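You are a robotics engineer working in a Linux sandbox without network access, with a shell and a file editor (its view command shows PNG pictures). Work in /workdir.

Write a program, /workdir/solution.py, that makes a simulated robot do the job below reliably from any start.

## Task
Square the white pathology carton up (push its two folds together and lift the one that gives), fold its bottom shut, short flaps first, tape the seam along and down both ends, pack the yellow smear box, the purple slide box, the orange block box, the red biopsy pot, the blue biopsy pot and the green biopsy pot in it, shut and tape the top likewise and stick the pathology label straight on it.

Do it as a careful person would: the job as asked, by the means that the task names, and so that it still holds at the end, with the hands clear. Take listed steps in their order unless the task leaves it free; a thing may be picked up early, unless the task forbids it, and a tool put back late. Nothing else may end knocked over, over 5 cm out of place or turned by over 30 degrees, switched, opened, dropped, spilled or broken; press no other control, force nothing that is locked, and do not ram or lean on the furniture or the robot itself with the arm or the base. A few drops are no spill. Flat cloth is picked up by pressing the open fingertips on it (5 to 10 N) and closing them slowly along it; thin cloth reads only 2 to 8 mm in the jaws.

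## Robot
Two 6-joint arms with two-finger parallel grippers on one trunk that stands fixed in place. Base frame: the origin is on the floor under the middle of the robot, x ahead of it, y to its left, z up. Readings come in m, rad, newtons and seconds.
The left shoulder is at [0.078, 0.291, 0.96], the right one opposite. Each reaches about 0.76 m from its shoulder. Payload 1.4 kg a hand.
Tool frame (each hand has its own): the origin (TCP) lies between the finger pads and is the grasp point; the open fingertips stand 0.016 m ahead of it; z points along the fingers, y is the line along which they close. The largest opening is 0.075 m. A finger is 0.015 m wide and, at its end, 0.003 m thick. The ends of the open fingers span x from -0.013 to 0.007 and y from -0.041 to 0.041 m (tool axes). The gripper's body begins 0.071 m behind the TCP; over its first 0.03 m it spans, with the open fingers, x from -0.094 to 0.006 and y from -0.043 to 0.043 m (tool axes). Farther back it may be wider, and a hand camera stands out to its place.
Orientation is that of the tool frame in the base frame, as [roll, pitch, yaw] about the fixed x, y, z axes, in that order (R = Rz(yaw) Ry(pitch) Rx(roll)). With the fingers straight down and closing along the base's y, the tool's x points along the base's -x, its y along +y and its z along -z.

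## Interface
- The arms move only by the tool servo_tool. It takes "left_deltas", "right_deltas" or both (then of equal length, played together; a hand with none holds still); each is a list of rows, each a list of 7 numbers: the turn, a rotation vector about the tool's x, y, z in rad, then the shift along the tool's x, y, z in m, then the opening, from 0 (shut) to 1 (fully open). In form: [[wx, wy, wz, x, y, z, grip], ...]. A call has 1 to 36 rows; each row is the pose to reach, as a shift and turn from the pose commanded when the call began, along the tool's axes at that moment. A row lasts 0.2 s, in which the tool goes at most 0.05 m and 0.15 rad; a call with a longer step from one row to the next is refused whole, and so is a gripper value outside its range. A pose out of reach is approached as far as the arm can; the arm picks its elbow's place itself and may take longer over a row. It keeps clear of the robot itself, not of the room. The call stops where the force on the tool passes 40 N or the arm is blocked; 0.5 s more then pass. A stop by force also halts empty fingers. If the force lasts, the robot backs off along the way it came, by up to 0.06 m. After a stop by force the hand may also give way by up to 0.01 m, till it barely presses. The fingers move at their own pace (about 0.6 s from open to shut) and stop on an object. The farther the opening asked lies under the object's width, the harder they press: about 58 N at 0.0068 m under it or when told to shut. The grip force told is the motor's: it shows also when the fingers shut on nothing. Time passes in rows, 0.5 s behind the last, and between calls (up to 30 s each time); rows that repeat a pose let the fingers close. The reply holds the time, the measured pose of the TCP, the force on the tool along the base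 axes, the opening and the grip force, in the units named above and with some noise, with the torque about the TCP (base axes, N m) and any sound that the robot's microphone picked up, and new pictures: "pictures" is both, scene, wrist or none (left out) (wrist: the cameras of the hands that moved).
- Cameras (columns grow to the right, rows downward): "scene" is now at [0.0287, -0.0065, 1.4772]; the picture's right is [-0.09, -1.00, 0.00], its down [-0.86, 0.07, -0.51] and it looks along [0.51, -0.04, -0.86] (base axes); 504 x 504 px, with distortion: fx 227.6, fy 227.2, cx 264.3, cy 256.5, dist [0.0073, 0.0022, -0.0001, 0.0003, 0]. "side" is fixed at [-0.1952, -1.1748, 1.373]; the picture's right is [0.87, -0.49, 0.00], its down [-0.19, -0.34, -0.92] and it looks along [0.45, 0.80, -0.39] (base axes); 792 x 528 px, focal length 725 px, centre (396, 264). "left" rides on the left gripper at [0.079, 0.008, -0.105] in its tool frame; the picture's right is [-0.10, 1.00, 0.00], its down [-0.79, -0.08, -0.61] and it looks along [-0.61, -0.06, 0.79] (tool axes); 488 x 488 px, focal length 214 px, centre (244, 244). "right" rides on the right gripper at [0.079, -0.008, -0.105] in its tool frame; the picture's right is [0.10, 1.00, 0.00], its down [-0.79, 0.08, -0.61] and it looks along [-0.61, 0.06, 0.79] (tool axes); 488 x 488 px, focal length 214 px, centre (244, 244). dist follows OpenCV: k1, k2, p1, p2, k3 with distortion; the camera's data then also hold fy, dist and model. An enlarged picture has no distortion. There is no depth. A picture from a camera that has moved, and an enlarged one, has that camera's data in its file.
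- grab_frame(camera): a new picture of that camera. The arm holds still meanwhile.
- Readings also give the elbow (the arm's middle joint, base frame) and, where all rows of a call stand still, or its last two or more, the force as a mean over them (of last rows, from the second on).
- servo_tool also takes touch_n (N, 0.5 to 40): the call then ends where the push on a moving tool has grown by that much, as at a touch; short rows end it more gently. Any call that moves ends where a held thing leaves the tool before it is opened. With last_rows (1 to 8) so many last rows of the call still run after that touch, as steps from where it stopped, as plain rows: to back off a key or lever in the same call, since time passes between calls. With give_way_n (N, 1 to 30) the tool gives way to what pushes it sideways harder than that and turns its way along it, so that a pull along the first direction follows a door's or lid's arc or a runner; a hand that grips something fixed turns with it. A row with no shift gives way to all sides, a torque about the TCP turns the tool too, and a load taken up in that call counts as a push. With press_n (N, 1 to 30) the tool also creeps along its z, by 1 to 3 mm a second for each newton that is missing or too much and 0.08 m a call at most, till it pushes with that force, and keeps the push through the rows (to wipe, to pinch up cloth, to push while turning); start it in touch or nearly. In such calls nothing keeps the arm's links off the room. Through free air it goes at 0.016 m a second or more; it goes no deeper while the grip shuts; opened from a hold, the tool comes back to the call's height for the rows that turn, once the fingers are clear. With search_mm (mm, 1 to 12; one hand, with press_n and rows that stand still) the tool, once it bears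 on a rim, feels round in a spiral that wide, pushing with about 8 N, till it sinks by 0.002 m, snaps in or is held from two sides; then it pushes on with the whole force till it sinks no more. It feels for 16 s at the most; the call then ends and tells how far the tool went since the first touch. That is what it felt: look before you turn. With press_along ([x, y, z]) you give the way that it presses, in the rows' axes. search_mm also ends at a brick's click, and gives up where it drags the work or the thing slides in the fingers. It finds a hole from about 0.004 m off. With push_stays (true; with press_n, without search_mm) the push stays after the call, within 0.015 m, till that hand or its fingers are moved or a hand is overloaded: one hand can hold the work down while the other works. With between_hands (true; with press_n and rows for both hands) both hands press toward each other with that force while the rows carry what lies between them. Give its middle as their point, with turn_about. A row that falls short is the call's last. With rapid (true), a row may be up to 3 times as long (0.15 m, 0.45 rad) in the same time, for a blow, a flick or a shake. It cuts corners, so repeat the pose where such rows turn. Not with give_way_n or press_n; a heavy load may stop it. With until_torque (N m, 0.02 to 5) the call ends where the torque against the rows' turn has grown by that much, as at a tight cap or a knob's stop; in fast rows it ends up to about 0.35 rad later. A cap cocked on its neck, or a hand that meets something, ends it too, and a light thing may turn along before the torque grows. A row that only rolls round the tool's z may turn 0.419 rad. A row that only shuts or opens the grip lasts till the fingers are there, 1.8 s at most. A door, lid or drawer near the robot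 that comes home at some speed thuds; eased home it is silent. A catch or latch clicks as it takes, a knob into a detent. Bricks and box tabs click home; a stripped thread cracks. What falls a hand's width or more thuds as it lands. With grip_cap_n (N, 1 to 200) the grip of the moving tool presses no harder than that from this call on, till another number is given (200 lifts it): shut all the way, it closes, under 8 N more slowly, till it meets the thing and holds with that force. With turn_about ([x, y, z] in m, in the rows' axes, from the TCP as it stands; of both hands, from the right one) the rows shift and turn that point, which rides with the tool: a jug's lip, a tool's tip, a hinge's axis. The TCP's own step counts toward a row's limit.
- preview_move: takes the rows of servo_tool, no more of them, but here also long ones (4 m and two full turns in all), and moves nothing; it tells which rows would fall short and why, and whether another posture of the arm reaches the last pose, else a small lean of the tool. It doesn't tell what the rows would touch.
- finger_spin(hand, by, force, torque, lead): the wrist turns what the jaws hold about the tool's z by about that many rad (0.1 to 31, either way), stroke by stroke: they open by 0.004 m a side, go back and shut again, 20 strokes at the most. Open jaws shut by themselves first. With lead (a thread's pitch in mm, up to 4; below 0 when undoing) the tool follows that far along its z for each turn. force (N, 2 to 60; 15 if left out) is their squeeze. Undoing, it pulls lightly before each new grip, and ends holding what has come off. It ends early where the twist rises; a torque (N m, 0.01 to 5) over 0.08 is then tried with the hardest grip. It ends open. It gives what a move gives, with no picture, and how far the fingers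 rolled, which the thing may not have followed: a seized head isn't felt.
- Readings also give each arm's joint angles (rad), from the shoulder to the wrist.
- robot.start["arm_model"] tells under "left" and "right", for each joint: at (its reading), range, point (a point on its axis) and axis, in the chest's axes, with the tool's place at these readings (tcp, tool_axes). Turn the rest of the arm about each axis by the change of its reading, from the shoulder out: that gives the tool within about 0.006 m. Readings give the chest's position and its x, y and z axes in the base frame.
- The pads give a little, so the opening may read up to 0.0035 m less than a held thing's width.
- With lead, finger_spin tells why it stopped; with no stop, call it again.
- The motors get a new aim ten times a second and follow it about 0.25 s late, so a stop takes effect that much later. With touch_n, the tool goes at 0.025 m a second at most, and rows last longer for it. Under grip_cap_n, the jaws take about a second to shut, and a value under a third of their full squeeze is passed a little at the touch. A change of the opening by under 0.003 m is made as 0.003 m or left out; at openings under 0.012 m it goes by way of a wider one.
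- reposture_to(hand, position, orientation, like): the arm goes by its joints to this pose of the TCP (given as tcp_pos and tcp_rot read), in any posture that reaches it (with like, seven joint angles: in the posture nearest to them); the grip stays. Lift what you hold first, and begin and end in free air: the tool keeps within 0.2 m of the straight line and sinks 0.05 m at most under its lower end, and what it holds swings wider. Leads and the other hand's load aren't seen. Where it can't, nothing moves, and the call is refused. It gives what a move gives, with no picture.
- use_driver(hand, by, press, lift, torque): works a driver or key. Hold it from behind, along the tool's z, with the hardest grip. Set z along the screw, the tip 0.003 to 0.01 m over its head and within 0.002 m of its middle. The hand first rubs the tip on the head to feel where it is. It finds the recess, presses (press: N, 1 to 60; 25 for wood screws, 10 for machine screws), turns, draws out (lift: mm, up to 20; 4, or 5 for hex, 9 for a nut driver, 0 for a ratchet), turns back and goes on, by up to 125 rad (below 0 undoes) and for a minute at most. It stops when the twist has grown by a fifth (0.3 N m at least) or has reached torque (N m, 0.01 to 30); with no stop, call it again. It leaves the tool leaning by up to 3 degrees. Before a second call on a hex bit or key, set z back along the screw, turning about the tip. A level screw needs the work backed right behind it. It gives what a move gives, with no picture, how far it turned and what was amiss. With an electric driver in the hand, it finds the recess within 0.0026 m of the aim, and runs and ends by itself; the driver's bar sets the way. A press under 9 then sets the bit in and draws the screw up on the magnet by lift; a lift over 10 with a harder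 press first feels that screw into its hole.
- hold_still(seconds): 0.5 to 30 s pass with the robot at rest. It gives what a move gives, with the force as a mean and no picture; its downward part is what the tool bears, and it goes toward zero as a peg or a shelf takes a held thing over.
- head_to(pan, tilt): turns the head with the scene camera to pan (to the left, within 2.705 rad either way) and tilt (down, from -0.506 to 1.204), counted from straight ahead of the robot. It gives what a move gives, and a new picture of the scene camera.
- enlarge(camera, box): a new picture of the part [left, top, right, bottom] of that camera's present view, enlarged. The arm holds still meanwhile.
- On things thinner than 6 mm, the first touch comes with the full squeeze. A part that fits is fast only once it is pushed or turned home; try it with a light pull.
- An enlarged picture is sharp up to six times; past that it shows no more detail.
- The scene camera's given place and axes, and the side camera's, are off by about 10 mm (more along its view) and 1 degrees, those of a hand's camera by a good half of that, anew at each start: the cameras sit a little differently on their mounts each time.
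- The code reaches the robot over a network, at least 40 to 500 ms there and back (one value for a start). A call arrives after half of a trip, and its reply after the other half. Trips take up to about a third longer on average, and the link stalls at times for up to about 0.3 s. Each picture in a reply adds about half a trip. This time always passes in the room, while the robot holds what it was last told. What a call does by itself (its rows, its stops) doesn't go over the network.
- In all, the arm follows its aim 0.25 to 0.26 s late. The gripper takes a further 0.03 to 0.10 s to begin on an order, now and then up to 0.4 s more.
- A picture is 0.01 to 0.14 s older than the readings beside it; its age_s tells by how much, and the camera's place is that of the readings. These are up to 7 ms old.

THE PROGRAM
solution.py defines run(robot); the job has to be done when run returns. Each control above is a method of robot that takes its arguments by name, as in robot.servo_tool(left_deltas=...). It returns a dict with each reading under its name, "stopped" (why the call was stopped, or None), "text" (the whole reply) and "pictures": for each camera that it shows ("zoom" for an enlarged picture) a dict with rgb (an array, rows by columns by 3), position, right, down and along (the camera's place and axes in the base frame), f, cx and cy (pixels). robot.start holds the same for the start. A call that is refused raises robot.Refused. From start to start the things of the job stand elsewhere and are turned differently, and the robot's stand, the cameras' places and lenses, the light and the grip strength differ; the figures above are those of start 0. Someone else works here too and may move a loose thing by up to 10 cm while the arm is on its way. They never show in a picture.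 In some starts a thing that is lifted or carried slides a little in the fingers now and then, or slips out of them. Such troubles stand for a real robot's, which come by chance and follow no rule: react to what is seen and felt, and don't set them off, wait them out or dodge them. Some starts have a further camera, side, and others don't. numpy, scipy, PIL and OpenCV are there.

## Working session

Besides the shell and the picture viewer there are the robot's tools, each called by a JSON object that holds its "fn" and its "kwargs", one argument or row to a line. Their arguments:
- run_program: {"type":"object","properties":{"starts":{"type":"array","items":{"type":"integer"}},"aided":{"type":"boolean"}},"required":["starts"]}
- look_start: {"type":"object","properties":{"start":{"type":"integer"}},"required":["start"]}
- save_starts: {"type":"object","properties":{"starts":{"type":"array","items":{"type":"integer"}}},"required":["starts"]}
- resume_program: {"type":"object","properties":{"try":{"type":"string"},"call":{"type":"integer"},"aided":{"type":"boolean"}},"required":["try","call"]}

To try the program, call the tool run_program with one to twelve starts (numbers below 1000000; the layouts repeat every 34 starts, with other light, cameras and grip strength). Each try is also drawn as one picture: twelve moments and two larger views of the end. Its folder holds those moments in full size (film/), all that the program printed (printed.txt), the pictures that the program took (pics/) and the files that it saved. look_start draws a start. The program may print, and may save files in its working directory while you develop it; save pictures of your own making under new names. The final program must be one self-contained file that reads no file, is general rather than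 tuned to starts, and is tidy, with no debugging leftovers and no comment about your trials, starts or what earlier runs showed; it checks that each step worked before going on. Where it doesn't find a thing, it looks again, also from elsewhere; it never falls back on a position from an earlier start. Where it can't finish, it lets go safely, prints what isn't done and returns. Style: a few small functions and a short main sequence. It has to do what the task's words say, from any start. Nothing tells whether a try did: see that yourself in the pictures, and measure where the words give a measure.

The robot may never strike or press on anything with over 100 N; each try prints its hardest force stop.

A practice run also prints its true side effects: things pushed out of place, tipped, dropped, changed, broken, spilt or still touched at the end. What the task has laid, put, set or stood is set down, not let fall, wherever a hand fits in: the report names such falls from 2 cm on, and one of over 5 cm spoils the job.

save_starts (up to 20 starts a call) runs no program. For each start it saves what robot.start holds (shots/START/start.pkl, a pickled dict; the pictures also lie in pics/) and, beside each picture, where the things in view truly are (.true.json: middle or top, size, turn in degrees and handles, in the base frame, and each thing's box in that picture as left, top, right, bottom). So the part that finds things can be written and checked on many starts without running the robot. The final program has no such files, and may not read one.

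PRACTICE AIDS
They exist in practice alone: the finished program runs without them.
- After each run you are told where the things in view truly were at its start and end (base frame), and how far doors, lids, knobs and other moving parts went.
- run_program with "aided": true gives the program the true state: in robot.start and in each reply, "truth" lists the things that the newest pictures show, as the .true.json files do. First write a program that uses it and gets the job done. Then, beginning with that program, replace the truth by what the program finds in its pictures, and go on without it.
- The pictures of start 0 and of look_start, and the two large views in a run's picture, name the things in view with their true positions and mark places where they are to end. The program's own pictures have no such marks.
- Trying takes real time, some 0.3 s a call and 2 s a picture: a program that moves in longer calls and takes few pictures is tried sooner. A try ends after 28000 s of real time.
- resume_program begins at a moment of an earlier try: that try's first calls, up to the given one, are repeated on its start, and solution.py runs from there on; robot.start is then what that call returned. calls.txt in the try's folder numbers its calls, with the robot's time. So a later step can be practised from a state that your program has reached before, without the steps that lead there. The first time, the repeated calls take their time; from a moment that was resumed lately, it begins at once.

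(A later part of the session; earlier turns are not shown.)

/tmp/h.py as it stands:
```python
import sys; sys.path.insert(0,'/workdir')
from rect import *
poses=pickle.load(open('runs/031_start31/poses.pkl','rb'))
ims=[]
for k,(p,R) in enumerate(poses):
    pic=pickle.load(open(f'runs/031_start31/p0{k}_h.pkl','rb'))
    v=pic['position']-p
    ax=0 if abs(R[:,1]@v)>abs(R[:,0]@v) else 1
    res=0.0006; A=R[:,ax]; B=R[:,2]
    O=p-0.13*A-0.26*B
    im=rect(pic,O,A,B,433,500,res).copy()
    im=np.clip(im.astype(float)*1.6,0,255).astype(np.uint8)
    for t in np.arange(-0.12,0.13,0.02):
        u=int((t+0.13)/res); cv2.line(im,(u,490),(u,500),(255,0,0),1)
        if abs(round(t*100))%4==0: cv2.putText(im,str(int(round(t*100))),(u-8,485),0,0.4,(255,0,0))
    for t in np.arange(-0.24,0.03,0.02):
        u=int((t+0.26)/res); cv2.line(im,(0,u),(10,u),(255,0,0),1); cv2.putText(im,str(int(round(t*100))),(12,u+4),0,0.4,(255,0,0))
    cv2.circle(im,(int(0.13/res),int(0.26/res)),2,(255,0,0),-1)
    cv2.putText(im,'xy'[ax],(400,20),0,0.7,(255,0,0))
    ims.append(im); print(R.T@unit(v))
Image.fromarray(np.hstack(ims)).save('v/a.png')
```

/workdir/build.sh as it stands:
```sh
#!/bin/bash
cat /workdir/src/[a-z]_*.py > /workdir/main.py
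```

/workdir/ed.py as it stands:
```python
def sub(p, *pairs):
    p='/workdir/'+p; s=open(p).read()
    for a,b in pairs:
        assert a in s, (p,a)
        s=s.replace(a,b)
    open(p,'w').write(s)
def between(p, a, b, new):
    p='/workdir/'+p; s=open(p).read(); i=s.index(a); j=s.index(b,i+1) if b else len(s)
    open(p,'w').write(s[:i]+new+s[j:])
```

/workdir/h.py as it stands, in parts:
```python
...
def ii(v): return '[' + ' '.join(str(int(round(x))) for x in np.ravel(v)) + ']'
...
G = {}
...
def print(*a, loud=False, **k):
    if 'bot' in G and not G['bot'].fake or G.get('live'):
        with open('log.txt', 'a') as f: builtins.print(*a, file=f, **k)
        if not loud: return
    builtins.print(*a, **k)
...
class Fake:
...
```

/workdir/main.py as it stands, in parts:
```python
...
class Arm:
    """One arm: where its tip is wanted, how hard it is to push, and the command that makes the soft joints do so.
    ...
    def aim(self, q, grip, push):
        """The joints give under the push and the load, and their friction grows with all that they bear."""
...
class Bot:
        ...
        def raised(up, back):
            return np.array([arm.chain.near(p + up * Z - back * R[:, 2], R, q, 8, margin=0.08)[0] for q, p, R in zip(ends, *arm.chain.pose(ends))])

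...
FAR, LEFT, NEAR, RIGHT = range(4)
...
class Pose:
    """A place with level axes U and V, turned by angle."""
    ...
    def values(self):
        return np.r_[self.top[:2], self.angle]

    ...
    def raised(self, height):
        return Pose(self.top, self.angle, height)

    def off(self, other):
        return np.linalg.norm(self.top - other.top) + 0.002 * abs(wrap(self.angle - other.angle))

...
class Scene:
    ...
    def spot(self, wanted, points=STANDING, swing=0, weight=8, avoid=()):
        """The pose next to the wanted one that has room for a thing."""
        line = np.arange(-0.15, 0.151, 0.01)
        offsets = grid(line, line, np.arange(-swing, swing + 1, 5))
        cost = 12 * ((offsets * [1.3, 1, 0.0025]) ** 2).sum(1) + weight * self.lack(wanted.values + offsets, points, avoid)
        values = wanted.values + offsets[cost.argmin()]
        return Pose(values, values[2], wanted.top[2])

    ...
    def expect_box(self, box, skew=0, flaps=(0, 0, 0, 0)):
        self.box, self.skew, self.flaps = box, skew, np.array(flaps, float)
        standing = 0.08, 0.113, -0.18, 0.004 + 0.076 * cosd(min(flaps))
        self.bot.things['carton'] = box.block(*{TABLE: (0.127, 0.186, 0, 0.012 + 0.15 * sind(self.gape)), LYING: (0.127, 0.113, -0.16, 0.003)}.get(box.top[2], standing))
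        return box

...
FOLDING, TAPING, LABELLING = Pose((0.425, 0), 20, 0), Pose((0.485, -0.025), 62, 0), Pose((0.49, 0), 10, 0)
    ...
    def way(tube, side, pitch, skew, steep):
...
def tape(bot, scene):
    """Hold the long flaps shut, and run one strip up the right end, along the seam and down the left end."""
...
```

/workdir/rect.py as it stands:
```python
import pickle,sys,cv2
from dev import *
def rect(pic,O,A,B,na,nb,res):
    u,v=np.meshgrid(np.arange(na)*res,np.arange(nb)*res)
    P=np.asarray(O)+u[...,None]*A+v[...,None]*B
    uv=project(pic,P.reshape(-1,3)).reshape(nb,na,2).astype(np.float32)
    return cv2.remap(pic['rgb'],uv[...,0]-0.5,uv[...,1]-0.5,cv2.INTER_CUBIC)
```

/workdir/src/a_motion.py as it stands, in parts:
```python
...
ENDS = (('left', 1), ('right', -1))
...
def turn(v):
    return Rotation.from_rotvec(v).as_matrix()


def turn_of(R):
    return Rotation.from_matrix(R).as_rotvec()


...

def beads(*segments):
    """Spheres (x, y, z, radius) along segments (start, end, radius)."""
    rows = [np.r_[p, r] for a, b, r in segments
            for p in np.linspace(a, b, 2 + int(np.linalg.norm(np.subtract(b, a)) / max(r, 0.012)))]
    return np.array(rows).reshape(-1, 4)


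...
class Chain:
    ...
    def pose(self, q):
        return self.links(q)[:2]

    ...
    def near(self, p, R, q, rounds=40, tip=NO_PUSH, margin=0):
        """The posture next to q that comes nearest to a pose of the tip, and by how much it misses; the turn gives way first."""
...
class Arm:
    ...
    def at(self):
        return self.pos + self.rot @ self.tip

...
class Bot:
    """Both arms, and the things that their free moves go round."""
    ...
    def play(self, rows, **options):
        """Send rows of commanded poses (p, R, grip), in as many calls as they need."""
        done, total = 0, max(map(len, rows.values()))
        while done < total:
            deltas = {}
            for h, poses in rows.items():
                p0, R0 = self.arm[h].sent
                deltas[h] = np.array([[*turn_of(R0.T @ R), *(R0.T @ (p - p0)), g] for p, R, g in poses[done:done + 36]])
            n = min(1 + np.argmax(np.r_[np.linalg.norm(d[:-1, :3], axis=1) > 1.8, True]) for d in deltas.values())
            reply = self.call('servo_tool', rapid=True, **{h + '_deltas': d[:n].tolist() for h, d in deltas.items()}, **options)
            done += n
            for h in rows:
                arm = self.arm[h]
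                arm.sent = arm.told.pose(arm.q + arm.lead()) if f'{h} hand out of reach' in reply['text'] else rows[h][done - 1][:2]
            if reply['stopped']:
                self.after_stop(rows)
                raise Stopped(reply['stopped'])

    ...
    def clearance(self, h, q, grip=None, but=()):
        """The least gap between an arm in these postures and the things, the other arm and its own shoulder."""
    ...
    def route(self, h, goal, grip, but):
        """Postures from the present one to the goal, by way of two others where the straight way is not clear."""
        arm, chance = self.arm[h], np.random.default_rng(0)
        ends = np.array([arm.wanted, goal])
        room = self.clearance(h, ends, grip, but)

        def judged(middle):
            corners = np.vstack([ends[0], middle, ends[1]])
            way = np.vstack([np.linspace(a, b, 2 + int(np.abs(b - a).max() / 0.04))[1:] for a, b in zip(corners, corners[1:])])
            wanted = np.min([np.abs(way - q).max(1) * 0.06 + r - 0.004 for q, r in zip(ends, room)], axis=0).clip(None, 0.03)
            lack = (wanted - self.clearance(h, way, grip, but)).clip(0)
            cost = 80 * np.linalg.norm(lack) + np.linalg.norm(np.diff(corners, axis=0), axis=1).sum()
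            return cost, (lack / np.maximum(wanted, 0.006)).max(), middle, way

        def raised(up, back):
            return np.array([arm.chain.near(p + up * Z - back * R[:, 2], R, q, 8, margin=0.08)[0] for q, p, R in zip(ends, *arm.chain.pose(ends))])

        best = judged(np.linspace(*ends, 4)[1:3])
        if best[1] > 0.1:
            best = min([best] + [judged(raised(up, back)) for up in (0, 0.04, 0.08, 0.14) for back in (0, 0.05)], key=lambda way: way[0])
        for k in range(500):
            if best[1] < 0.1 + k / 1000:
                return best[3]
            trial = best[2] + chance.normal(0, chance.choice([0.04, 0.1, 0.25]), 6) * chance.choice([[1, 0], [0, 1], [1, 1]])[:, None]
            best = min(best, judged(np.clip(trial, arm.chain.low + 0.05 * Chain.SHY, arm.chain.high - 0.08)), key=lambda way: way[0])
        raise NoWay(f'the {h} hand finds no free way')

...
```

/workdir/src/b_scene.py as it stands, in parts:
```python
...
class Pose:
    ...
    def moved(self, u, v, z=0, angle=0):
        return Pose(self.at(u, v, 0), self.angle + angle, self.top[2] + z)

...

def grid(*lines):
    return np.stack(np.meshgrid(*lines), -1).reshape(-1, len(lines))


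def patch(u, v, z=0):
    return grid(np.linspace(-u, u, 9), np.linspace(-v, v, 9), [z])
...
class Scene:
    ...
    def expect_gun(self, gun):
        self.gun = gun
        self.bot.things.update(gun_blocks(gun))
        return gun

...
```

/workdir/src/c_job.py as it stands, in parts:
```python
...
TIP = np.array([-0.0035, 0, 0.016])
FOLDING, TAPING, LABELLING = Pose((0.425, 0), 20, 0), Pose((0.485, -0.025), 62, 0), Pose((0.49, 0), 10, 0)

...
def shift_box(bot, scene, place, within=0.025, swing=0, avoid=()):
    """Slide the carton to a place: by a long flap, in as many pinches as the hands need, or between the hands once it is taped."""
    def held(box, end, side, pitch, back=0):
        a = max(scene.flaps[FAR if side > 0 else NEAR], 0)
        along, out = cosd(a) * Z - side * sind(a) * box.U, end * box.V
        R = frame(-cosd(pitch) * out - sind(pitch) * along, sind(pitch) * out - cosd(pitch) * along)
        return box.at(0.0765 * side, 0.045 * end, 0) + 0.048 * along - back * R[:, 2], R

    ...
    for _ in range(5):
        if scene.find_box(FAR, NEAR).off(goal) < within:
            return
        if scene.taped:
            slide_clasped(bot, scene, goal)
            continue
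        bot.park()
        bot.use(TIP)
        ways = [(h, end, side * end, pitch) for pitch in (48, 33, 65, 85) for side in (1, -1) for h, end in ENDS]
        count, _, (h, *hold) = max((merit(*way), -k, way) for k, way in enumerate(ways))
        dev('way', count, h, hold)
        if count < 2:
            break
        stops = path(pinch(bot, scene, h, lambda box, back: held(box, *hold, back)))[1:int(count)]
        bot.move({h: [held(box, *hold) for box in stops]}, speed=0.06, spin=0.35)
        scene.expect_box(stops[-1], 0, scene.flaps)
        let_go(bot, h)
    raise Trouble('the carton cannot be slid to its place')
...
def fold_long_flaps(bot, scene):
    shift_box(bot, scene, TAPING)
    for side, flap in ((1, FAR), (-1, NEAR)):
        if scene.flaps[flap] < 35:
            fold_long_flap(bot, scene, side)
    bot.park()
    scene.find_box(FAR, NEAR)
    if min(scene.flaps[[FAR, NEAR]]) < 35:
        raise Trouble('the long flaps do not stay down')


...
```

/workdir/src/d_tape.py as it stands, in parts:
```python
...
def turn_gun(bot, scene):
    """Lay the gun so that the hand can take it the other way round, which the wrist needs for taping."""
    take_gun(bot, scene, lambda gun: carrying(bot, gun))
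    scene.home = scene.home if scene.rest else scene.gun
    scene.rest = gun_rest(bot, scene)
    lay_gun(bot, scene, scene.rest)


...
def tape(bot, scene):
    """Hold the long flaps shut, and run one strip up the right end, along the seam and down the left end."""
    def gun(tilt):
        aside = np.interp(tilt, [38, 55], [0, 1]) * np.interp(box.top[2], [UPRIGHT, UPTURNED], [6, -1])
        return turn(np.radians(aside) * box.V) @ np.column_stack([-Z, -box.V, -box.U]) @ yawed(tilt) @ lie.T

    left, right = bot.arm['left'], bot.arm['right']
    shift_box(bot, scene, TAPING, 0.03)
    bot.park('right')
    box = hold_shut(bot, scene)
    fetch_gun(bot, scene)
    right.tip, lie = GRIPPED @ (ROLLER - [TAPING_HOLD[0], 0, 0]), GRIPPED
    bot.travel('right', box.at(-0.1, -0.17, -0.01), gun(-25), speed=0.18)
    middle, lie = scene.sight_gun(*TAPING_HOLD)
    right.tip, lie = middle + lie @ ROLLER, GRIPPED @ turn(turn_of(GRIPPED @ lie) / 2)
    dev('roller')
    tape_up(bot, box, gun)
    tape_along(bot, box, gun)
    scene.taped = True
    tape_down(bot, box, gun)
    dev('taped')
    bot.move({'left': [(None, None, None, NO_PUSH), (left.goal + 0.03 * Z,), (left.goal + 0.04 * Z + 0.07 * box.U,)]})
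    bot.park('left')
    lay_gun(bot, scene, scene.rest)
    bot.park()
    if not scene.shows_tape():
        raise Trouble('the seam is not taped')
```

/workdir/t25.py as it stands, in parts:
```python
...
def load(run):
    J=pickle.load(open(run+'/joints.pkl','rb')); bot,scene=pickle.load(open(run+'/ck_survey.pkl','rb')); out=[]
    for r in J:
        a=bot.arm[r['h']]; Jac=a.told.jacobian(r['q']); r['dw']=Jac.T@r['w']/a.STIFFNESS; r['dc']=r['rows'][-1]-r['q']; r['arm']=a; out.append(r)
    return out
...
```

```bash
cd /workdir && awk '$1>=516 && $1<=535 || $1>=596 && $1<=650' runs/113_start132/trace.txt | cut -c1-200; sed -n '/== gunturn /,$p' runs/113_start121/log.txt | cut -c1-200 | head -30
```

```text
518 longs shift_bo:1518 r[333 -478 918]e[83 92 -82]F[0 0 0]w60 q[-59 15 188 86 145 -62][42 2 30 -25 -10 -56] 
519 longs shift_bo:1518 r[257 -571 958]e[7 -1 -42]F[0 0 0]w60 q[-103 21 165 103 145 -8][-3 8 7 -8 -9 -2] 
522 longs pinch:1483 l[486 217 1013]e[13 112 3]F[0 0 0]w37 q[5 24 145 91 107 -63][-25 -7 6 2 6 14] 
523 longs pinch:1483 l[469 107 1024]e[-3 1 14]F[0 0 0]w37 q[29 25 143 86 99 -77][-1 -5 4 -3 -2 0] 
526 longs pinch:1483 l[475 105 1011]e[2 -1 2]F[0 0 0]w37 q[29 30 140 87 100 -77][-1 0 1 -2 -2 0] 
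527 longs pinch:1483 l[475 107 1014]e[3 1 4]F[0 0 0]w37 q[29 31 139 88 100 -77][-1 -1 0 -1 -1 0] 
528 longs pinch:1483 l[474 105 1014]e[2 0 4]F[0 0 0]w37 q[29 31 139 88 100 -77][-1 -1 0 -1 -1 0] 
529 longs pinch:1483 l[472 107 1011]e[0 1 1]F[0 0 0]w37 q[30 30 139 89 101 -78][0 -1 0 0 0 -1] 
530 longs pinch:1483 l[471 107 1011]e[-1 1 1]F[0 0 0]w37 q[30 31 139 90 101 -78][0 0 0 1 0 -1] 
531 longs pinch:1484 l[484 67 971]e[-3 -1 6]F[0 0 0]w37 q[38 39 145 71 105 -69][0 -1 0 1 0 0] 
532 longs pinch:1485 l[485 67 970]e[-2 -1 5]F[0 0 0]w3 q[38 39 146 70 106 -68][1 -2 1 0 1 1] 
533 longs shift_bo:1526 l[474 63 970]e[-7 1 5]F[0 0 0]w3 q[56 23 169 45 162 6][0 -3 2 1 0 0] 
534 longs release:385 l[475 65 971]e[-5 3 6]F[0 0 0]w30 q[56 23 168 45 164 6][1 -3 1 1 1 0] 
535 longs release:386 l[475 65 971]e[-5 2 6]F[0 0 0]w30 q[56 23 168 45 164 6][1 -3 1 1 1 0] 
600 tape pinch:1483 l[252 582 979]e[-2 5 -6]F[0 0 0]w30 q[-99 15 159 110 155 1][-2 1 1 -2 -1 -1] 
601 tape pinch:1483 l[408 30 1035]e[6 17 52]F[0 0 0]w38 q[101 23 160 62 243 -12][-4 -8 -11 15 -1 -1] 
602 tape pinch:1483 l[398 16 994]e[-3 3 11]F[0 0 0]w38 q[106 25 175 44 245 -13][1 -5 4 -4 1 -2] 
605 tape pinch:1483 l[403 12 982]e[1 -1 0]F[0 0 0]w38 q[105 31 172 46 245 -11][0 0 1 -2 1 0] 
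606 tape pinch:1483 l[401 11 986]e[1 0 3]F[0 0 0]w38 q[106 30 171 47 246 -10][0 -2 2 -4 1 -2] 
607 tape pinch:1483 l[399 13 987]e[-1 1 5]F[0 0 0]w38 q[106 31 169 51 246 -7][0 -1 0 0 1 1] 
608 tape pinch:1483 l[400 11 990]e[0 0 8]F[0 0 0]w38 q[106 31 168 52 245 -8][0 -1 -1 1 0 0] 
609 tape pinch:1483 l[399 12 987]e[-2 1 5]F[0 0 0]w38 q[106 31 169 52 245 -8][0 -1 0 1 0 0] 
610 tape pinch:1484 l[450 15 961]e[-1 -1 10]F[0 0 0]w38 q[95 40 168 32 239 -22][0 -2 -1 2 1 0] 
611 tape pinch:1485 l[454 13 964]e[3 -3 13]F[0 0 0]w3 q[94 41 168 29 239 -24][0 -1 -1 0 0 -2] 
612 tape shift_bo:1526 l[466 30 964]e[1 -4 13]F[0 0 0]w3 q[90 42 164 34 240 -19][0 -2 -1 0 0 -1] 
613 tape release:385 l[467 31 961]e[2 -2 10]F[0 0 0]w30 q[90 43 164 34 240 -18][0 -1 -1 0 0 0] 
614 tape release:386 l[467 31 961]e[2 -2 10]F[0 0 0]w30 q[90 43 164 34 240 -18][0 -1 -1 0 0 0] 
615 tape let_go:1492 l[412 21 992]e[-3 -4 9]F[0 0 0]w30 q[102 33 163 56 246 -3][1 -2 -1 0 0 1] 
618 tape shift_bo:1518 l[254 578 972]e[0 2 -13]F[0 0 0]w30 q[-100 16 160 110 151 1][-3 3 2 -2 -6 -1] 
621 tape pinch:1483 l[256 580 986]e[2 4 0]F[0 0 0]w30 q[-99 13 158 111 153 2][-2 0 0 -2 -4 0] 
622 tape pinch:1483 l[440 5 1020]e[-4 1 37]F[0 0 0]w38 q[98 38 148 56 243 -16][1 -6 -4 6 0 -2] 
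623 tape pinch:1483 l[440 6 993]e[-4 3 11]F[0 0 0]w38 q[99 39 158 45 244 -17][1 -5 5 -5 1 -2] 
626 tape pinch:1483 l[444 2 983]e[-1 -1 0]F[0 0 0]w38 q[98 44 154 47 243 -15][0 -1 2 -2 0 0] 
627 tape pinch:1483 l[443 3 988]e[-2 2 8]F[0 0 0]w38 q[99 44 153 48 247 -14][0 -4 3 -3 1 -1] 
628 tape pinch:1483 l[446 -2 990]e[1 -3 9]F[0 0 0]w38 q[99 46 148 52 247 -13][0 -1 -2 0 1 1] 
629 tape pinch:1483 l[445 -2 986]e[0 -2 6]F[0 0 0]w38 q[99 47 149 52 246 -15][0 -1 -1 0 0 -1] 
630 tape pinch:1483 l[444 0 982]e[-1 -1 1]F[0 0 0]w38 q[99 47 150 52 246 -14][0 0 0 0 0 -1] 
631 tape pinch:1484 l[495 10 959]e[-1 1 9]F[0 0 0]w38 q[89 55 150 32 241 -28][0 -2 1 -1 1 -2] 
632 tape pinch:1485 l[498 10 961]e[2 1 11]F[0 0 0]w3 q[88 56 149 32 241 -29][0 -2 0 -2 1 -3] 
633 tape shift_bo:1526 l[472 31 964]e[7 -2 14]F[0 0 0]w3 q[90 44 165 28 246 -20][0 -1 0 -4 3 0] 
634 tape release:385 l[467 37 958]e[2 4 8]F[0 0 0]w30 q[90 44 167 30 246 -20][0 -2 1 -3 3 0] 
635 tape release:386 l[467 37 958]e[2 4 8]F[0 0 0]w30 q[90 44 167 30 246 -20][0 -2 1 -2 3 0] 
636 tape let_go:1492 l[414 22 979]e[0 -1 -2]F[0 0 0]w30 q[103 36 165 52 250 -5][0 -1 2 -3 0 -1] 
639 tape guesses:950 l[254 576 974]e[0 0 -11]F[0 0 0]w30 q[-100 16 160 111 151 1][-3 2 2 -2 -6 -1] 
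648 tape pinch:1483 l[256 579 983]e[1 3 -2]F[0 0 0]w30 q[-99 13 159 110 153 2][-2 0 1 -2 -3 0] 
649 tape pinch:1483 l[455 7 990]e[-3 2 9]F[0 0 0]w38 q[96 50 143 57 249 -8][0 -5 6 -5 1 -3] 
== gunturn 423
   way 7 left [1, 1, 48]
   56 pressed l[4 -7 9]   57 84  bbf=82 bw=88 fbf=-2 lbf=90 ltf=-0 lw=92 rbf=89 [0.447, -0.113, 0.869] -30.0 90 l[8 -17 8] r[-5 -9 -4]
   60 84  bbf=44 bw=90 fbf=83 lbf=89 ltf=-0 lw=90 rbf=89 [0.44, -0.125, 0.866] -32.0 90 l[10 -8 4] r[5 4 -44]

== longs 503
   way 7 left [1, 1, 48]
   way 7 left [1, 1, 48]
   71 held  bbf=90 bw=90 fbf=90 lbf=90 ltf=-0 lw=90 rbf=90 [0.458, -0.113, 0.866] -22.0 90 l[-1 -3 -6] r[4 3 -42]
   fit 73 tape gun 0.99/152 [328 -166 -48] 
   fit 74 close 0.96/141 [328 -169 -47 -7] 
   fit 75 held 0.80/138 [12 -1 25 19 48 2] 
   true-model H, C, roller [-3 2 3] [-2 2 4] [0 3 5]
   RETRY 589 tape tape:1872 tape_up:1799 settle:396 a hand is held up
   RETRY 601 tape tape:1865 hold_shu:1586 approach:1205 call:34 call:319 row 1 steps farther than a row can; nothing moved
   RETRY 612 tape tape:1865 hold_shu:1586 approach:1205 call:34 call:319 row 1 steps farther than a row can; nothing moved
   way 7 left [1, 1, 33]
   fit 82 carton2 0.22/336 [499 -50 77 0 87 108 90 45] lbf=87 ltf=-0 lw=90
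   fit 83 carton2 0.23/341 [499 -50 76 0 90 108 89 45] lbf=87 ltf=-0 lw=90
   fit 85 carton2 0.69/276 [545 141 29 0 72 1 51 22] bbf=52 bw=90 fbf=52 lbf=87 ltf=-0 lw=90
   fit 86 carton2 0.27/257 [472 -33 68 0 45 3 60 20] bbf=53 bw=90 fbf=53 lbf=87 ltf=-0 lw=90
   fit 87 carton2 0.29/364 [482 -32 68 2 71 33 52 23] 
   fit 88 carton2 0.68/349 [494 -8 83 0 12 -1 52 24] 
   way 7 left [1, 1, 48]
   fit 89 carton2 0.67/348 [494 -8 83 0 11 -1 52 24] 
   fit 91 carton2 0.46/326 [490 -29 72 11 50 -10 58 23] bbf=53 bw=90 fbf=52 lbf=87 lw=90 rbf=87
   fit 92 carton2 0.45/364 [489 -30 71 11 50 63 55 21] 
   fit 93 carton2 0.68/349 [494 -9 83 0 11 0 52 24] 
   way 7 left [1, 1, 48]
   fit 94 carton2 0.68/349 [494 -9 83 0 11 -1 52 24] 
```

```bash
cd /workdir && awk '$1>=570 && $1<=640' runs/113_start121/trace.txt | cut -c1-200; grep -n "^5[89][0-9]\|^60[0-9]\|^61[0-5]" runs/113_start121/calls.txt | cut -c1-160 | head -5
```

```text
571 tape take_gun:1710 r[370 -198 820]e[9 5 1]F[0 0 0]w68 q[46 25 221 57 155 -181][0 -1 1 -5 0 -1] 
572 tape take_gun:1710 r[362 -204 819]e[1 0 0]F[0 0 0]w68 q[46 26 220 61 156 -181][0 0 1 -1 0 0] 
573 tape take_gun:1710 r[378 -194 813]e[16 11 1]F[0 0 0]w68 q[45 27 223 49 153 -183][0 -1 2 -10 -2 0] 
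574 tape take_gun:1710 r[370 -198 810]e[8 7 -2]F[0 0 0]w68 q[45 28 223 53 153 -183][0 0 1 -6 -2 0] 
575 tape take_gun:1710 r[361 -204 810]e[-2 2 -2]F[0 0 0]w68 q[45 28 222 58 154 -183][0 0 1 -1 -1 -1] 
576 tape take_gun:1710 r[362 -203 812]e[0 2 0]F[0 0 0]w68 q[45 28 221 59 154 -182][0 0 0 0 -1 0] 
577 tape take_gun:1713 r[368 -199 762]e[6 6 1]F[0 0 0]w68 q[45 44 225 39 154 -182][0 1 -3 0 -1 1] 
578 tape take_gun:1714 r[360 -206 758]e[-2 0 -3]F[0 0 0]w68 q[45 44 227 38 155 -182][0 1 0 -1 0 1] 
579 tape take_gun:1714 r[360 -206 761]e[-2 -1 -1]F[0 0 0]w68 q[45 43 227 38 155 -183][0 0 0 0 0 0] 
580 tape take_gun:1715 r[360 -207 762]e[-2 -2 0]F[0 0 0]w22 q[45 43 227 39 155 -183][0 0 0 1 0 -1] 
581 tape take_gun:1718 r[357 -211 796]e[-6 -5 -1]F[0 0 0]w22 q[44 31 226 52 156 -184][-1 -1 3 0 1 -1] 
582 tape tape:1868 r[501 -401 1106]e[-103 -203 199]F[0 0 0]w22 q[-37 -20 150 30 72 -57][-18 -132 91 57 52 -110] 
583 tape tape:1868 r[609 -193 922]e[5 5 15]F[0 0 0]w22 q[-21 127 46 -85 19 105][-2 14 -13 -58 -1 52] 
588 tape tape_up:1798 r[635 -86 863]e[13 12 -7]F[0 0 0]w22 q[1 120 65 -61 39 59][-1 6 5 -39 -2 23] 
589 tape tape_up:1799 r[653 -102 925]e[31 -4 55]F[0 0 0]w22 q[1 101 70 -47 39 40][-2 -13 11 -25 -1 4] 
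590 tape withdraw:1236 r[650 -101 976]e[-3 2 16]F[0 0 0]w22 q[-2 100 66 -65 42 64][-3 0 6 -27 1 23] 
591 tape withdraw:1236 r[647 -106 1034]e[-6 -4 39]F[0 0 0]w22 q[-4 88 70 -68 44 66][-4 -6 10 -31 0 23] 
592 tape withdraw:1236 r[652 -112 1072]e[-1 -10 42]F[0 0 0]w22 q[-6 81 73 -75 47 68][-5 -7 13 -37 0 23] 
593 tape withdraw:1236 r[650 -115 1105]e[-3 -13 41]F[0 0 0]w22 q[-7 76 74 -76 51 70][-6 -8 15 -37 0 23] 
596 tape tape:1864 r[647 -107 1091]e[-5 -5 26]F[0 0 0]w22 q[-4 75 75 -68 49 63][-3 -8 16 -30 -1 16] 
597 tape tape:1864 r[633 -96 1020]e[-20 6 -45]F[0 0 0]w22 q[1 80 75 -37 50 44][2 -3 16 1 -1 -3] 
598 tape tape:1864 r[312 -429 911]e[144 -37 -53]F[0 0 0]w22 q[-88 28 153 71 124 10][14 16 -5 -41 -30 11] 
599 tape tape:1864 r[174 -389 931]e[7 3 -34]F[0 0 0]w22 q[-105 17 170 99 143 -2][-3 5 12 -12 -10 -2] 
602 tape withdraw:1236 r[182 -388 939]e[8 1 -26]F[0 0 0]w22 q[-108 18 167 101 135 -3][-3 1 11 -12 -8 -1] 
603 tape withdraw:1236 r[181 -392 965]e[7 -4 -36]F[0 0 0]w22 q[-108 23 154 114 135 -4][-3 4 13 -14 -9 -2] 
604 tape withdraw:1236 r[178 -394 1001]e[4 -5 -34]F[0 0 0]w22 q[-109 24 137 129 135 -5][-4 2 16 -14 -9 -3] 
605 tape withdraw:1236 r[174 -401 1034]e[-1 -12 -35]F[0 0 0]w22 q[-119 10 128 133 126 -8][-8 -3 22 -17 -12 -5] 
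608 tape tape:1864 r[191 -424 1051]e[17 -36 -18]F[0 0 0]w22 q[-118 11 111 133 129 -4][-7 -2 5 -16 -9 -1] 
609 tape tape:1864 r[195 -427 1050]e[21 -39 -19]F[0 0 0]w22 q[-112 12 109 133 136 -2][-1 -2 3 -17 -2 0] 
610 tape tape:1864 r[172 -392 938]e[5 0 -26]F[0 0 0]w22 q[-107 14 169 100 142 -3][-6 1 11 -11 -12 -2] 
613 tape withdraw:1236 r[180 -393 939]e[7 0 -34]F[0 0 0]w22 q[-111 19 166 102 134 -4][-3 5 11 -13 -8 -1] 
614 tape withdraw:1236 r[178 -394 974]e[5 -1 -34]F[0 0 0]w22 q[-111 20 152 116 134 -5][-4 3 14 -13 -9 -2] 
615 tape withdraw:1236 r[174 -395 1008]e[2 -3 -34]F[0 0 0]w22 q[-112 22 136 130 133 -6][-5 1 18 -14 -9 -3] 
616 tape withdraw:1236 r[174 -400 1043]e[1 -8 -33]F[0 0 0]w22 q[-124 6 126 134 124 -6][-9 -4 23 -16 -12 -3] 
619 tape shift_bo:1518 l[263 582 974]e[8 6 -11]F[0 0 0]w75 q[-99 18 159 109 144 6][-4 1 4 -7 -9 -1] 
628 tape pinch:1483 l[256 581 980]e[2 5 -5]F[0 0 0]w75 q[-98 18 156 113 148 7][-3 1 1 -3 -6 -1] 
629 tape pinch:1483 l[518 413 905]e[16 176 -38]F[0 0 0]w38 q[-33 22 228 -39 114 -78][-34 -1 -36 71 14 56] 
630 tape pinch:1483 l[507 237 959]e[5 0 16]F[0 0 0]w38 q[0 26 264 -122 98 -128][-1 3 0 -13 -1 6] 
633 tape pinch:1483 l[505 238 952]e[3 1 9]F[0 0 0]w38 q[0 26 265 -118 99 -134][0 3 0 -9 0 0] 
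634 tape pinch:1483 l[503 237 951]e[1 1 9]F[0 0 0]w38 q[0 22 264 -112 99 -134][0 -1 0 -3 -1 0] 
635 tape pinch:1483 l[504 227 973]e[6 3 31]F[0 0 0]w38 q[6 22 266 -125 109 -127][-2 0 -1 -13 -2 5] 
636 tape pinch:1483 l[500 223 954]e[2 -1 12]F[0 0 0]w38 q[9 22 267 -118 112 -129][0 1 0 -6 0 2] 
637 tape pinch:1483 l[498 222 948]e[0 -1 6]F[0 0 0]w38 q[8 22 267 -115 111 -131][0 0 0 -3 0 0] 
638 tape pinch:1483 l[499 223 944]e[1 0 1]F[0 0 0]w38 q[8 22 267 -112 112 -132][0 0 0 0 0 -1] 
639 tape pinch:1484 l[552 192 943]e[2 -3 11]F[0 0 0]w38 q[17 38 244 -108 120 -130][1 -2 -1 1 1 -1] 
640 tape pinch:1485 l[554 192 943]e[4 -3 11]F[0 0 0]w6 q[17 39 243 -107 121 -129][1 -2 -2 2 2 0] 
580:580 973.9 s servo_tool
581:581 975.5 s servo_tool
582:582 982.4 s servo_tool
583:583 990.1 s servo_tool
584:584 991.7 s head_to
```

```bash
cd /workdir && cat > t46.py <<'E'
import sys,glob,pickle
from h import *
for d in sorted(glob.glob('runs/11[23]_start*')):
    out=[]
    for st in ('longs','longs2'):
        try: bot,scene=pickle.load(open(d+f'/ck_{st}.pkl','rb'))
        except FileNotFoundError: continue
        g=scene.spot(TAPING.raised(scene.box.top[2]))
        out.append(f"goal{ii(g.values*[1000,1000,1])} d{ii((scene.box.values-g.values)*[1000,1000,1])} off {scene.box.off(g):.3f}")
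    print(d[5:],*out,sep=' | ')
E
python t46.py
```

```text
112_start106 | goal[485 -25 62] d[-14 -9 -4] off 0.025 | goal[485 -25 62] d[-10 -11 -5] off 0.025
112_start109 | goal[495 -25 62] d[-7 -13 -4] off 0.023 | goal[495 -25 62] d[-8 -17 -3] off 0.025
112_start110
112_start112 | goal[485 -25 62] d[-1 -4 -4] off 0.013 | goal[485 -25 62] d[-8 -11 -3] off 0.020
112_start113 | goal[485 -25 62] d[-3 -20 -4] off 0.028 | goal[485 -25 62] d[2 -15 -3] off 0.021
112_start115 | goal[485 -25 62] d[-2 -8 -3] off 0.016 | goal[485 -25 62] d[-18 -14 -2] off 0.027
112_start116
112_start118 | goal[485 -25 62] d[4 -7 -5] off 0.017 | goal[485 -25 62] d[1 -9 -5] off 0.019
112_start119 | goal[485 -25 62] d[2 -8 -5] off 0.018 | goal[485 -25 62] d[-1 -13 -6] off 0.025
112_start120 | goal[485 -25 62] d[4 -10 -6] off 0.023 | goal[485 -25 62] d[6 -2 -5] off 0.016
112_start124 | goal[485 -25 62] d[-3 -19 -6] off 0.031
112_start126 | goal[485 -25 62] d[-1 -7 -3] off 0.014 | goal[485 -25 62] d[1 -4 -4] off 0.012
113_start106 | goal[485 -25 62] d[-13 -13 -5] off 0.027 | goal[485 -25 62] d[-18 -9 -6] off 0.033
113_start110 | goal[485 -25 62] d[4 -17 -4] off 0.026 | goal[485 -25 62] d[1 -16 -1] off 0.018
113_start111 | goal[485 -25 62] d[-4 -10 -7] off 0.025 | goal[485 -25 62] d[8 -8 -7] off 0.025
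113_start116 | goal[485 -25 62] d[3 -12 -3] off 0.018 | goal[485 -25 62] d[-7 -15 -1] off 0.018
113_start120 | goal[485 -25 62] d[-1 -7 -5] off 0.018 | goal[485 -25 62] d[1 -8 -5] off 0.018
113_start121 | goal[485 -25 62] d[-14 -27 -3] off 0.038
113_start123 | goal[485 -25 62] d[-5 -17 -5] off 0.028 | goal[485 -25 62] d[-7 -19 -4] off 0.029
113_start124 | goal[485 -25 62] d[-5 -13 -6] off 0.026 | goal[485 -25 62] d[-5 -13 -6] off 0.025
113_start129 | goal[485 -25 62] d[-1 -11 -5] off 0.021 | goal[485 -25 62] d[-9 -17 -4] off 0.026
113_start130 | goal[485 -25 62] d[4 -10 -5] off 0.021 | goal[485 -25 62] d[-3 -4 -5] off 0.014
113_start131 | goal[485 -25 62] d[-2 -4 -4] off 0.012 | goal[485 -25 62] d[0 -8 -5] off 0.018
113_start132 | goal[485 -25 62] d[-18 -18 -5] off 0.036
```

```bash
cd /workdir && cat > t47.py <<'E'
import sys,glob,pickle,os,multiprocessing
os.environ['NOROUTE']='1'
import h
from h import *
def one(a):
    ck,x,y,ang=a
    bot,scene=pickle.load(open(ck,'rb')); scene.__class__=FakeScene
    r=Fake(bot.last); r.bot=bot; bot.robot=r; G.update(bot=bot,scene=scene); m.Arm.holds=lambda *a:True; bot.worst={}; bot.stage='tape'
    scene.expect_box(Pose((x,y),ang,scene.box.top[2]),0,[43,88,43,88])
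    m.shift_box=lambda *a,**k:None
    Q=[]; aim=Arm.aim
    def spy(self,q,grip,push):
        f=sys._getframe(1); names=[]
        while f: names.append(f.f_code.co_name); f=f.f_back
        if 'travel' not in names and any(n.startswith(('tape_','hold_shut')) for n in names): Q.append((self.name,q))
        return aim(self,q,grip,push)
    Arm.aim=spy
    try: m.tape(bot,scene)
    except Trouble as e: return 'X'+str(e)[4:5]
    finally: Arm.aim=aim
    R=np.array([q for n,q in Q if n=='right'])
    return f"{R[:,4].min():.2f}/{R[:,2].min():.2f}/{bot.worst.get('dev',(0,))[0]}/{min(bot.worst.get('lgap',(0,))[0],bot.worst.get('rgap',(0,))[0])*1000:.0f}"
if __name__=='__main__':
    with multiprocessing.Pool(2) as P:
      for ck in ('runs/113_start110/ck_longs.pkl','runs/113_start110/ck_longs2.pkl'):
        for ang in (48,53,58,63,68):
            print(ck[-10:],'angle',ang)
            for x in (0.45,0.48,0.51):
                print('  x',x,*[f'{s:18}' for s in P.map(one,[(ck,x,y,ang) for y in (-0.075,-0.055,-0.035,-0.015,0.005)])])
E
OMP_NUM_THREADS=1 timeout 560 python t47.py 2>&1 | grep -v STEP
```

```text
_longs.pkl angle 48
  x 0.45 0.39/1.51/0/-3     0.43/1.53/0/-2     0.48/1.54/0/-8     0.52/1.54/0/-22    0.56/1.55/0/-37   
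  x 0.48 0.41/1.33/0/7      0.45/1.35/0/-5     0.49/1.36/0/-16    0.53/1.36/0/-26    0.57/1.36/0/-36   
  x 0.51 0.43/1.11/3/-1     0.47/1.13/4/-12    0.51/1.14/4/-24    0.55/1.15/4/-37    0.58/1.15/5/-50   
_longs.pkl angle 53
  x 0.45 0.34/1.36/0/-4     0.38/1.38/0/-6     0.42/1.39/0/-7     0.46/1.39/0/-7     0.50/1.39/0/-13   
  x 0.48 0.36/1.15/0/20     0.39/1.17/0/16     0.43/1.18/0/14     0.47/1.18/0/4      0.51/1.18/0/-11   
  x 0.51 0.37/0.87/0/20     0.41/0.90/0/18     0.44/0.92/0/6      0.48/0.92/0/-6     0.52/0.92/0/-18   
_longs.pkl angle 58
  x 0.45 0.29/1.20/0/-3     0.32/1.21/0/-7     0.36/1.22/0/-6     0.40/1.22/0/-9     0.44/1.22/0/-9    
  x 0.48 0.30/0.93/0/20     0.34/0.95/0/19     0.37/0.97/0/15     0.41/0.97/0/13     0.45/0.97/0/14    
  x 0.51 0.32/0.72/0/20     0.35/0.78/0/20     0.39/0.78/0/20     0.42/0.78/0/20     0.46/0.77/0/13    
_longs.pkl angle 63
  x 0.45 0.24/1.00/0/0      0.27/1.01/0/-3     0.31/1.02/0/-5     0.35/1.02/0/-7     0.38/1.02/0/-8    
  x 0.48 0.25/0.71/0/20     0.28/0.76/0/20     0.32/0.77/0/20     0.35/0.78/0/19     0.39/0.76/0/14    
  x 0.51 0.30/0.59/5/20     0.32/0.59/4/20     0.35/0.59/3/20     0.38/0.59/0/20     0.41/0.59/0/20    
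_longs.pkl angle 68
  x 0.45 0.19/0.73/0/19     0.22/0.75/0/7      0.25/0.75/0/-0     0.29/0.75/0/-1     0.33/0.73/0/-5    
  x 0.48 0.23/0.59/5/20     0.26/0.59/4/20     0.28/0.59/0/20     0.31/0.59/0/20     0.34/0.59/0/20    
  x 0.51 0.30/0.59/11/20    0.33/0.59/10/20    0.35/0.59/9/20     0.38/0.59/8/20     0.41/0.59/8/20    
longs2.pkl angle 48
  x 0.45 0.39/1.62/0/8      0.43/1.64/0/7      0.48/1.66/0/-1     0.52/1.67/0/-11    0.56/1.67/0/-21   
  x 0.48 0.41/1.44/0/5      0.45/1.46/0/1      0.49/1.47/0/-4     0.53/1.48/0/-15    0.57/1.49/0/-26   
  x 0.51 0.43/1.22/0/-6     0.47/1.25/0/-12    0.51/1.26/0/-19    0.55/1.27/0/-27    0.58/1.28/0/-35   
longs2.pkl angle 53
  x 0.45 0.34/1.47/0/3      0.38/1.49/0/2      0.42/1.50/0/3      0.46/1.51/0/1      0.50/1.51/0/-8    
  x 0.48 0.36/1.26/0/20     0.39/1.28/0/20     0.43/1.29/0/18     0.47/1.30/0/7      0.51/1.30/0/-3    
  x 0.51 0.37/1.00/0/18     0.41/1.02/0/11     0.44/1.04/0/5      0.48/1.05/0/-0     0.52/1.05/0/-5    
longs2.pkl angle 58
  x 0.45 0.29/1.30/0/3      0.32/1.31/0/3      0.36/1.32/0/-2     0.40/1.33/0/-1     0.44/1.33/0/-1    
  x 0.48 0.30/1.05/0/20     0.34/1.07/0/20     0.37/1.08/0/20     0.41/1.09/0/20     0.45/1.09/0/15    
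  x 0.51 0.32/0.69/0/20     0.35/0.72/0/20     0.38/0.74/0/20     0.42/0.75/0/20     0.45/0.75/0/16    
longs2.pkl angle 63
  x 0.45 0.24/1.11/0/16     0.27/1.12/0/3      0.31/1.13/0/1      0.35/1.13/0/-1     0.38/1.13/0/-3    
  x 0.48 0.25/0.79/0/20     0.28/0.81/0/20     0.32/0.82/0/20     0.35/0.82/0/20     0.39/0.81/0/20    
  x 0.51 0.28/0.60/0/20     0.30/0.63/0/20     0.33/0.63/0/20     0.36/0.63/0/20     0.39/0.62/0/20    
longs2.pkl angle 68
  x 0.45 0.19/0.88/0/20     0.22/0.89/0/18     0.25/0.90/0/17     0.29/0.89/0/2      0.33/0.88/0/2     
  x 0.48 0.21/0.65/0/20     0.23/0.59/0/20     0.26/0.59/0/20     0.30/0.59/0/20     0.33/0.71/0/20    
  x 0.51 0.28/0.59/8/20     0.30/0.59/7/20     0.33/0.59/6/20     0.35/0.59/6/20     0.38/0.59/5/20    
```

```bash
cd /workdir && python - <<'E'
from ed import *
sub('src/c_job.py',("FOLDING, TAPING, LABELLING = Pose((0.425, 0), 20, 0), Pose((0.485, -0.025), 62, 0), Pose((0.49, 0), 10, 0)",
"FOLDING, CLOSING = Pose((0.425, 0), 20, 0), Pose((0.488, -0.025), 62, 0)\nTAPING, LABELLING = Pose((0.486, -0.04), 57, 0), Pose((0.49, 0), 10, 0)"),
("        return box.at(0.0765 * side, 0.045 * end, 0) + 0.048","        return box.at(0.0765 * side, (0.045 if pitch > 30 else 0.086) * end, 0) + 0.048"),
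("""        ways = [(h, end, side * end, pitch) for pitch in (48, 33, 65, 85) for side in (1, -1) for h, end in ENDS]
""","""        pitches = (20, 10, 28) if min(scene.flaps[[FAR, NEAR]]) > 25 else (48, 33, 65, 85)
        ways = [(h, end, side * end, pitch) for pitch in pitches for side in (1, -1) for h, end in ENDS]
"""),
("    shift_box(bot, scene, TAPING)\n","    shift_box(bot, scene, CLOSING, 0.025 + 0.02 * (max(scene.flaps[[FAR, NEAR]]) > 25))\n"))
sub('src/d_tape.py',("shift_box(bot, scene, TAPING, 0.03)","shift_box(bot, scene, TAPING, 0.035)"))
sub('src/a_motion.py',('''        """Send rows of commanded poses (p, R, grip), in as many calls as they need."""
        done, total = 0, max(map(len, rows.values()))
''','''        """Send rows of commanded poses (p, R, grip), in as many calls as they need; a long first step is divided."""
        firsts = [(self.arm[h].sent, poses[0]) for h, poses in rows.items()]
        n = 1 + int(max(max(np.linalg.norm(b[0] - a[0]) / 0.13, np.linalg.norm(turn_of(a[1].T @ b[1])) / 0.4) for a, b in firsts))
        rows = {h: [(a[0] + t * (b[0] - a[0]), a[1] @ turn(t * turn_of(a[1].T @ b[1])), b[2]) for t in np.arange(1, n) / n] + rows[h]
                for h, (a, b) in zip(rows, firsts)}
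        done, total = 0, max(map(len, rows.values()))
'''))
E
./build.sh; cat > t48.py <<'E'
import sys,glob,pickle,os
import h
from h import *
bot,scene=pickle.load(open('runs/113_start132/ck_shorts.pkl','rb')); scene.__class__=FakeScene
r=Fake(bot.last); r.bot=bot; bot.robot=r; G.update(bot=bot,scene=scene); m.Arm.holds=lambda *a:True; bot.worst={}; bot.stage='gunturn'
print(scene.box.values, scene.gun.values, scene.label.values)
route=Bot.route
def spy(self,hh,goal,grip,but):
    a=self.arm[hh]; print('route',a.wanted,goal,self.clearance(hh,np.array([a.wanted,goal]),grip,but))
    return route(self,hh,goal,grip,but)
Bot.route=spy
try: m.turn_gun(bot,scene)
except Trouble as e: print(e)
print(scene.rest.values, scene.hold, bot.worst)
a=bot.arm['right']
E
python t48.py
```

```text
[ 0.434 -0.009 19.587] [ 0.28  -0.235 -6.457] [ 0.382 -0.413 17.853]
route [-1.003  0.129  1.573  1.111  1.543 -0.061] [0.204 0.25  2.206 0.618 1.554 0.296] [0.18  0.028]
route [0.204 0.25  2.206 0.618 1.554 0.296] [0.204 0.25  2.206 0.618 1.554 0.296] [0.028 0.028]
route [0.204 0.29  2.23  0.555 1.554 0.296] [ 0.342  0.197  2.351  0.526  1.554 -1.546] [0.035 0.009]
[  0.338  -0.286 107.   ] (0.03, array([[-1.,  0.,  0.],
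       [-0.,  1.,  0.],
       [ 0.,  0., -1.]])) {'rgap': (0.009, 'put_down:1224'), 'rslack': (0.514, 'put_down:1228'), 'rest': ('[34 -29 107]', 0.014), 'detour': (1.0, 'put_down:1222')}
```

```bash
cd /workdir && cat > t49.py <<'E'
import sys,glob,pickle,os,time
import h
from h import *
res=[]
for k in range(10):
    rng=np.random.default_rng(k)
    bot,scene=pickle.load(open('runs/113_start132/ck_shorts.pkl','rb')); scene.__class__=FakeScene
    r=Fake(bot.last); r.bot=bot; bot.robot=r; G.update(bot=bot,scene=scene); m.Arm.holds=lambda *a:True; bot.worst={}; bot.stage='gunturn'
    scene.expect_gun(scene.gun.moved(*rng.normal(0,0.004,2),0,rng.normal(0,1)))
    t=time.time()
    try: m.turn_gun(bot,scene); res.append((bot.worst.get('detour',(0,))[0], round(time.time()-t,1)))
    except Trouble as e: res.append(('X', round(time.time()-t,1)))
print(res)
E
OMP_NUM_THREADS=1 python t49.py; python - <<'E'
from ed import *
sub('src/a_motion.py',("""        def raised(up, back):
            return np.array([arm.chain.near(p + up * Z - back * R[:, 2], R, q, 8, margin=0.08)[0] for q, p, R in zip(ends, *arm.chain.pose(ends))])

        best = judged(np.linspace(*ends, 4)[1:3])
        if best[1] > 0.1:
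            best = min([best] + [judged(raised(up, back)) for up in (0, 0.04, 0.08, 0.14) for back in (0, 0.05)], key=lambda way: way[0])
        for k in range(500):
            if best[1] < 0.1 + k / 1000:
""","""        def shifted(shift, back):
            return np.array([arm.chain.near(p + shift - back * R[:, 2], R, q, 8, margin=0.08)[0] for q, p, R in zip(ends, *arm.chain.pose(ends))])

        best = judged(np.linspace(*ends, 4)[1:3])
        for shifts in (grid([0], [0], [0, 0.04, 0.08, 0.14]), grid([-0.08, 0], [-0.09, 0, 0.09], [0.08, 0.14, 0.2])):
            if best[1] > 0.1:
                best = min([best] + [judged(shifted(shift, back)) for shift in shifts for back in (0, 0.05)], key=lambda way: way[0])
        for k in range(1000):
            if best[1] < min(0.1 + k / 1000, 0.6):
"""),
("np.random.default_rng(0)\n        ends","np.random.default_rng(self.tries)\n        ends"))
E
grep -n "^def grid" -A3 src/*.py; python - <<'E'
from ed import *
sub('src/b_scene.py',("""def grid(*lines):
    return np.stack(np.meshgrid(*lines), -1).reshape(-1, len(lines))


""",""))
sub('src/a_motion.py',("""def beads(*segments):""","""def grid(*lines):
    return np.stack(np.meshgrid(*lines), -1).reshape(-1, len(lines))


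def beads(*segments):"""))
E
./build.sh; OMP_NUM_THREADS=1 python t49.py
```

```text
[(1.2, 3.0), (1.2, 3.2), ('X', 6.9), (1.6, 3.1), (1.1, 4.7), ('X', 7.2), (3.1, 0.9), (0.8, 6.7), ('X', 7.0), ('X', 6.5)]
src/b_scene.py:47:def grid(*lines):
src/b_scene.py-48-    return np.stack(np.meshgrid(*lines), -1).reshape(-1, len(lines))
src/b_scene.py-49-
src/b_scene.py-50-
[(2.4, 1.3), (2.4, 1.3), (2.4, 1.3), (2.3, 1.4), (2.4, 1.4), (2.4, 1.4), (2.3, 1.4), (2.4, 1.5), (2.4, 1.4), (2.4, 1.4)]
```

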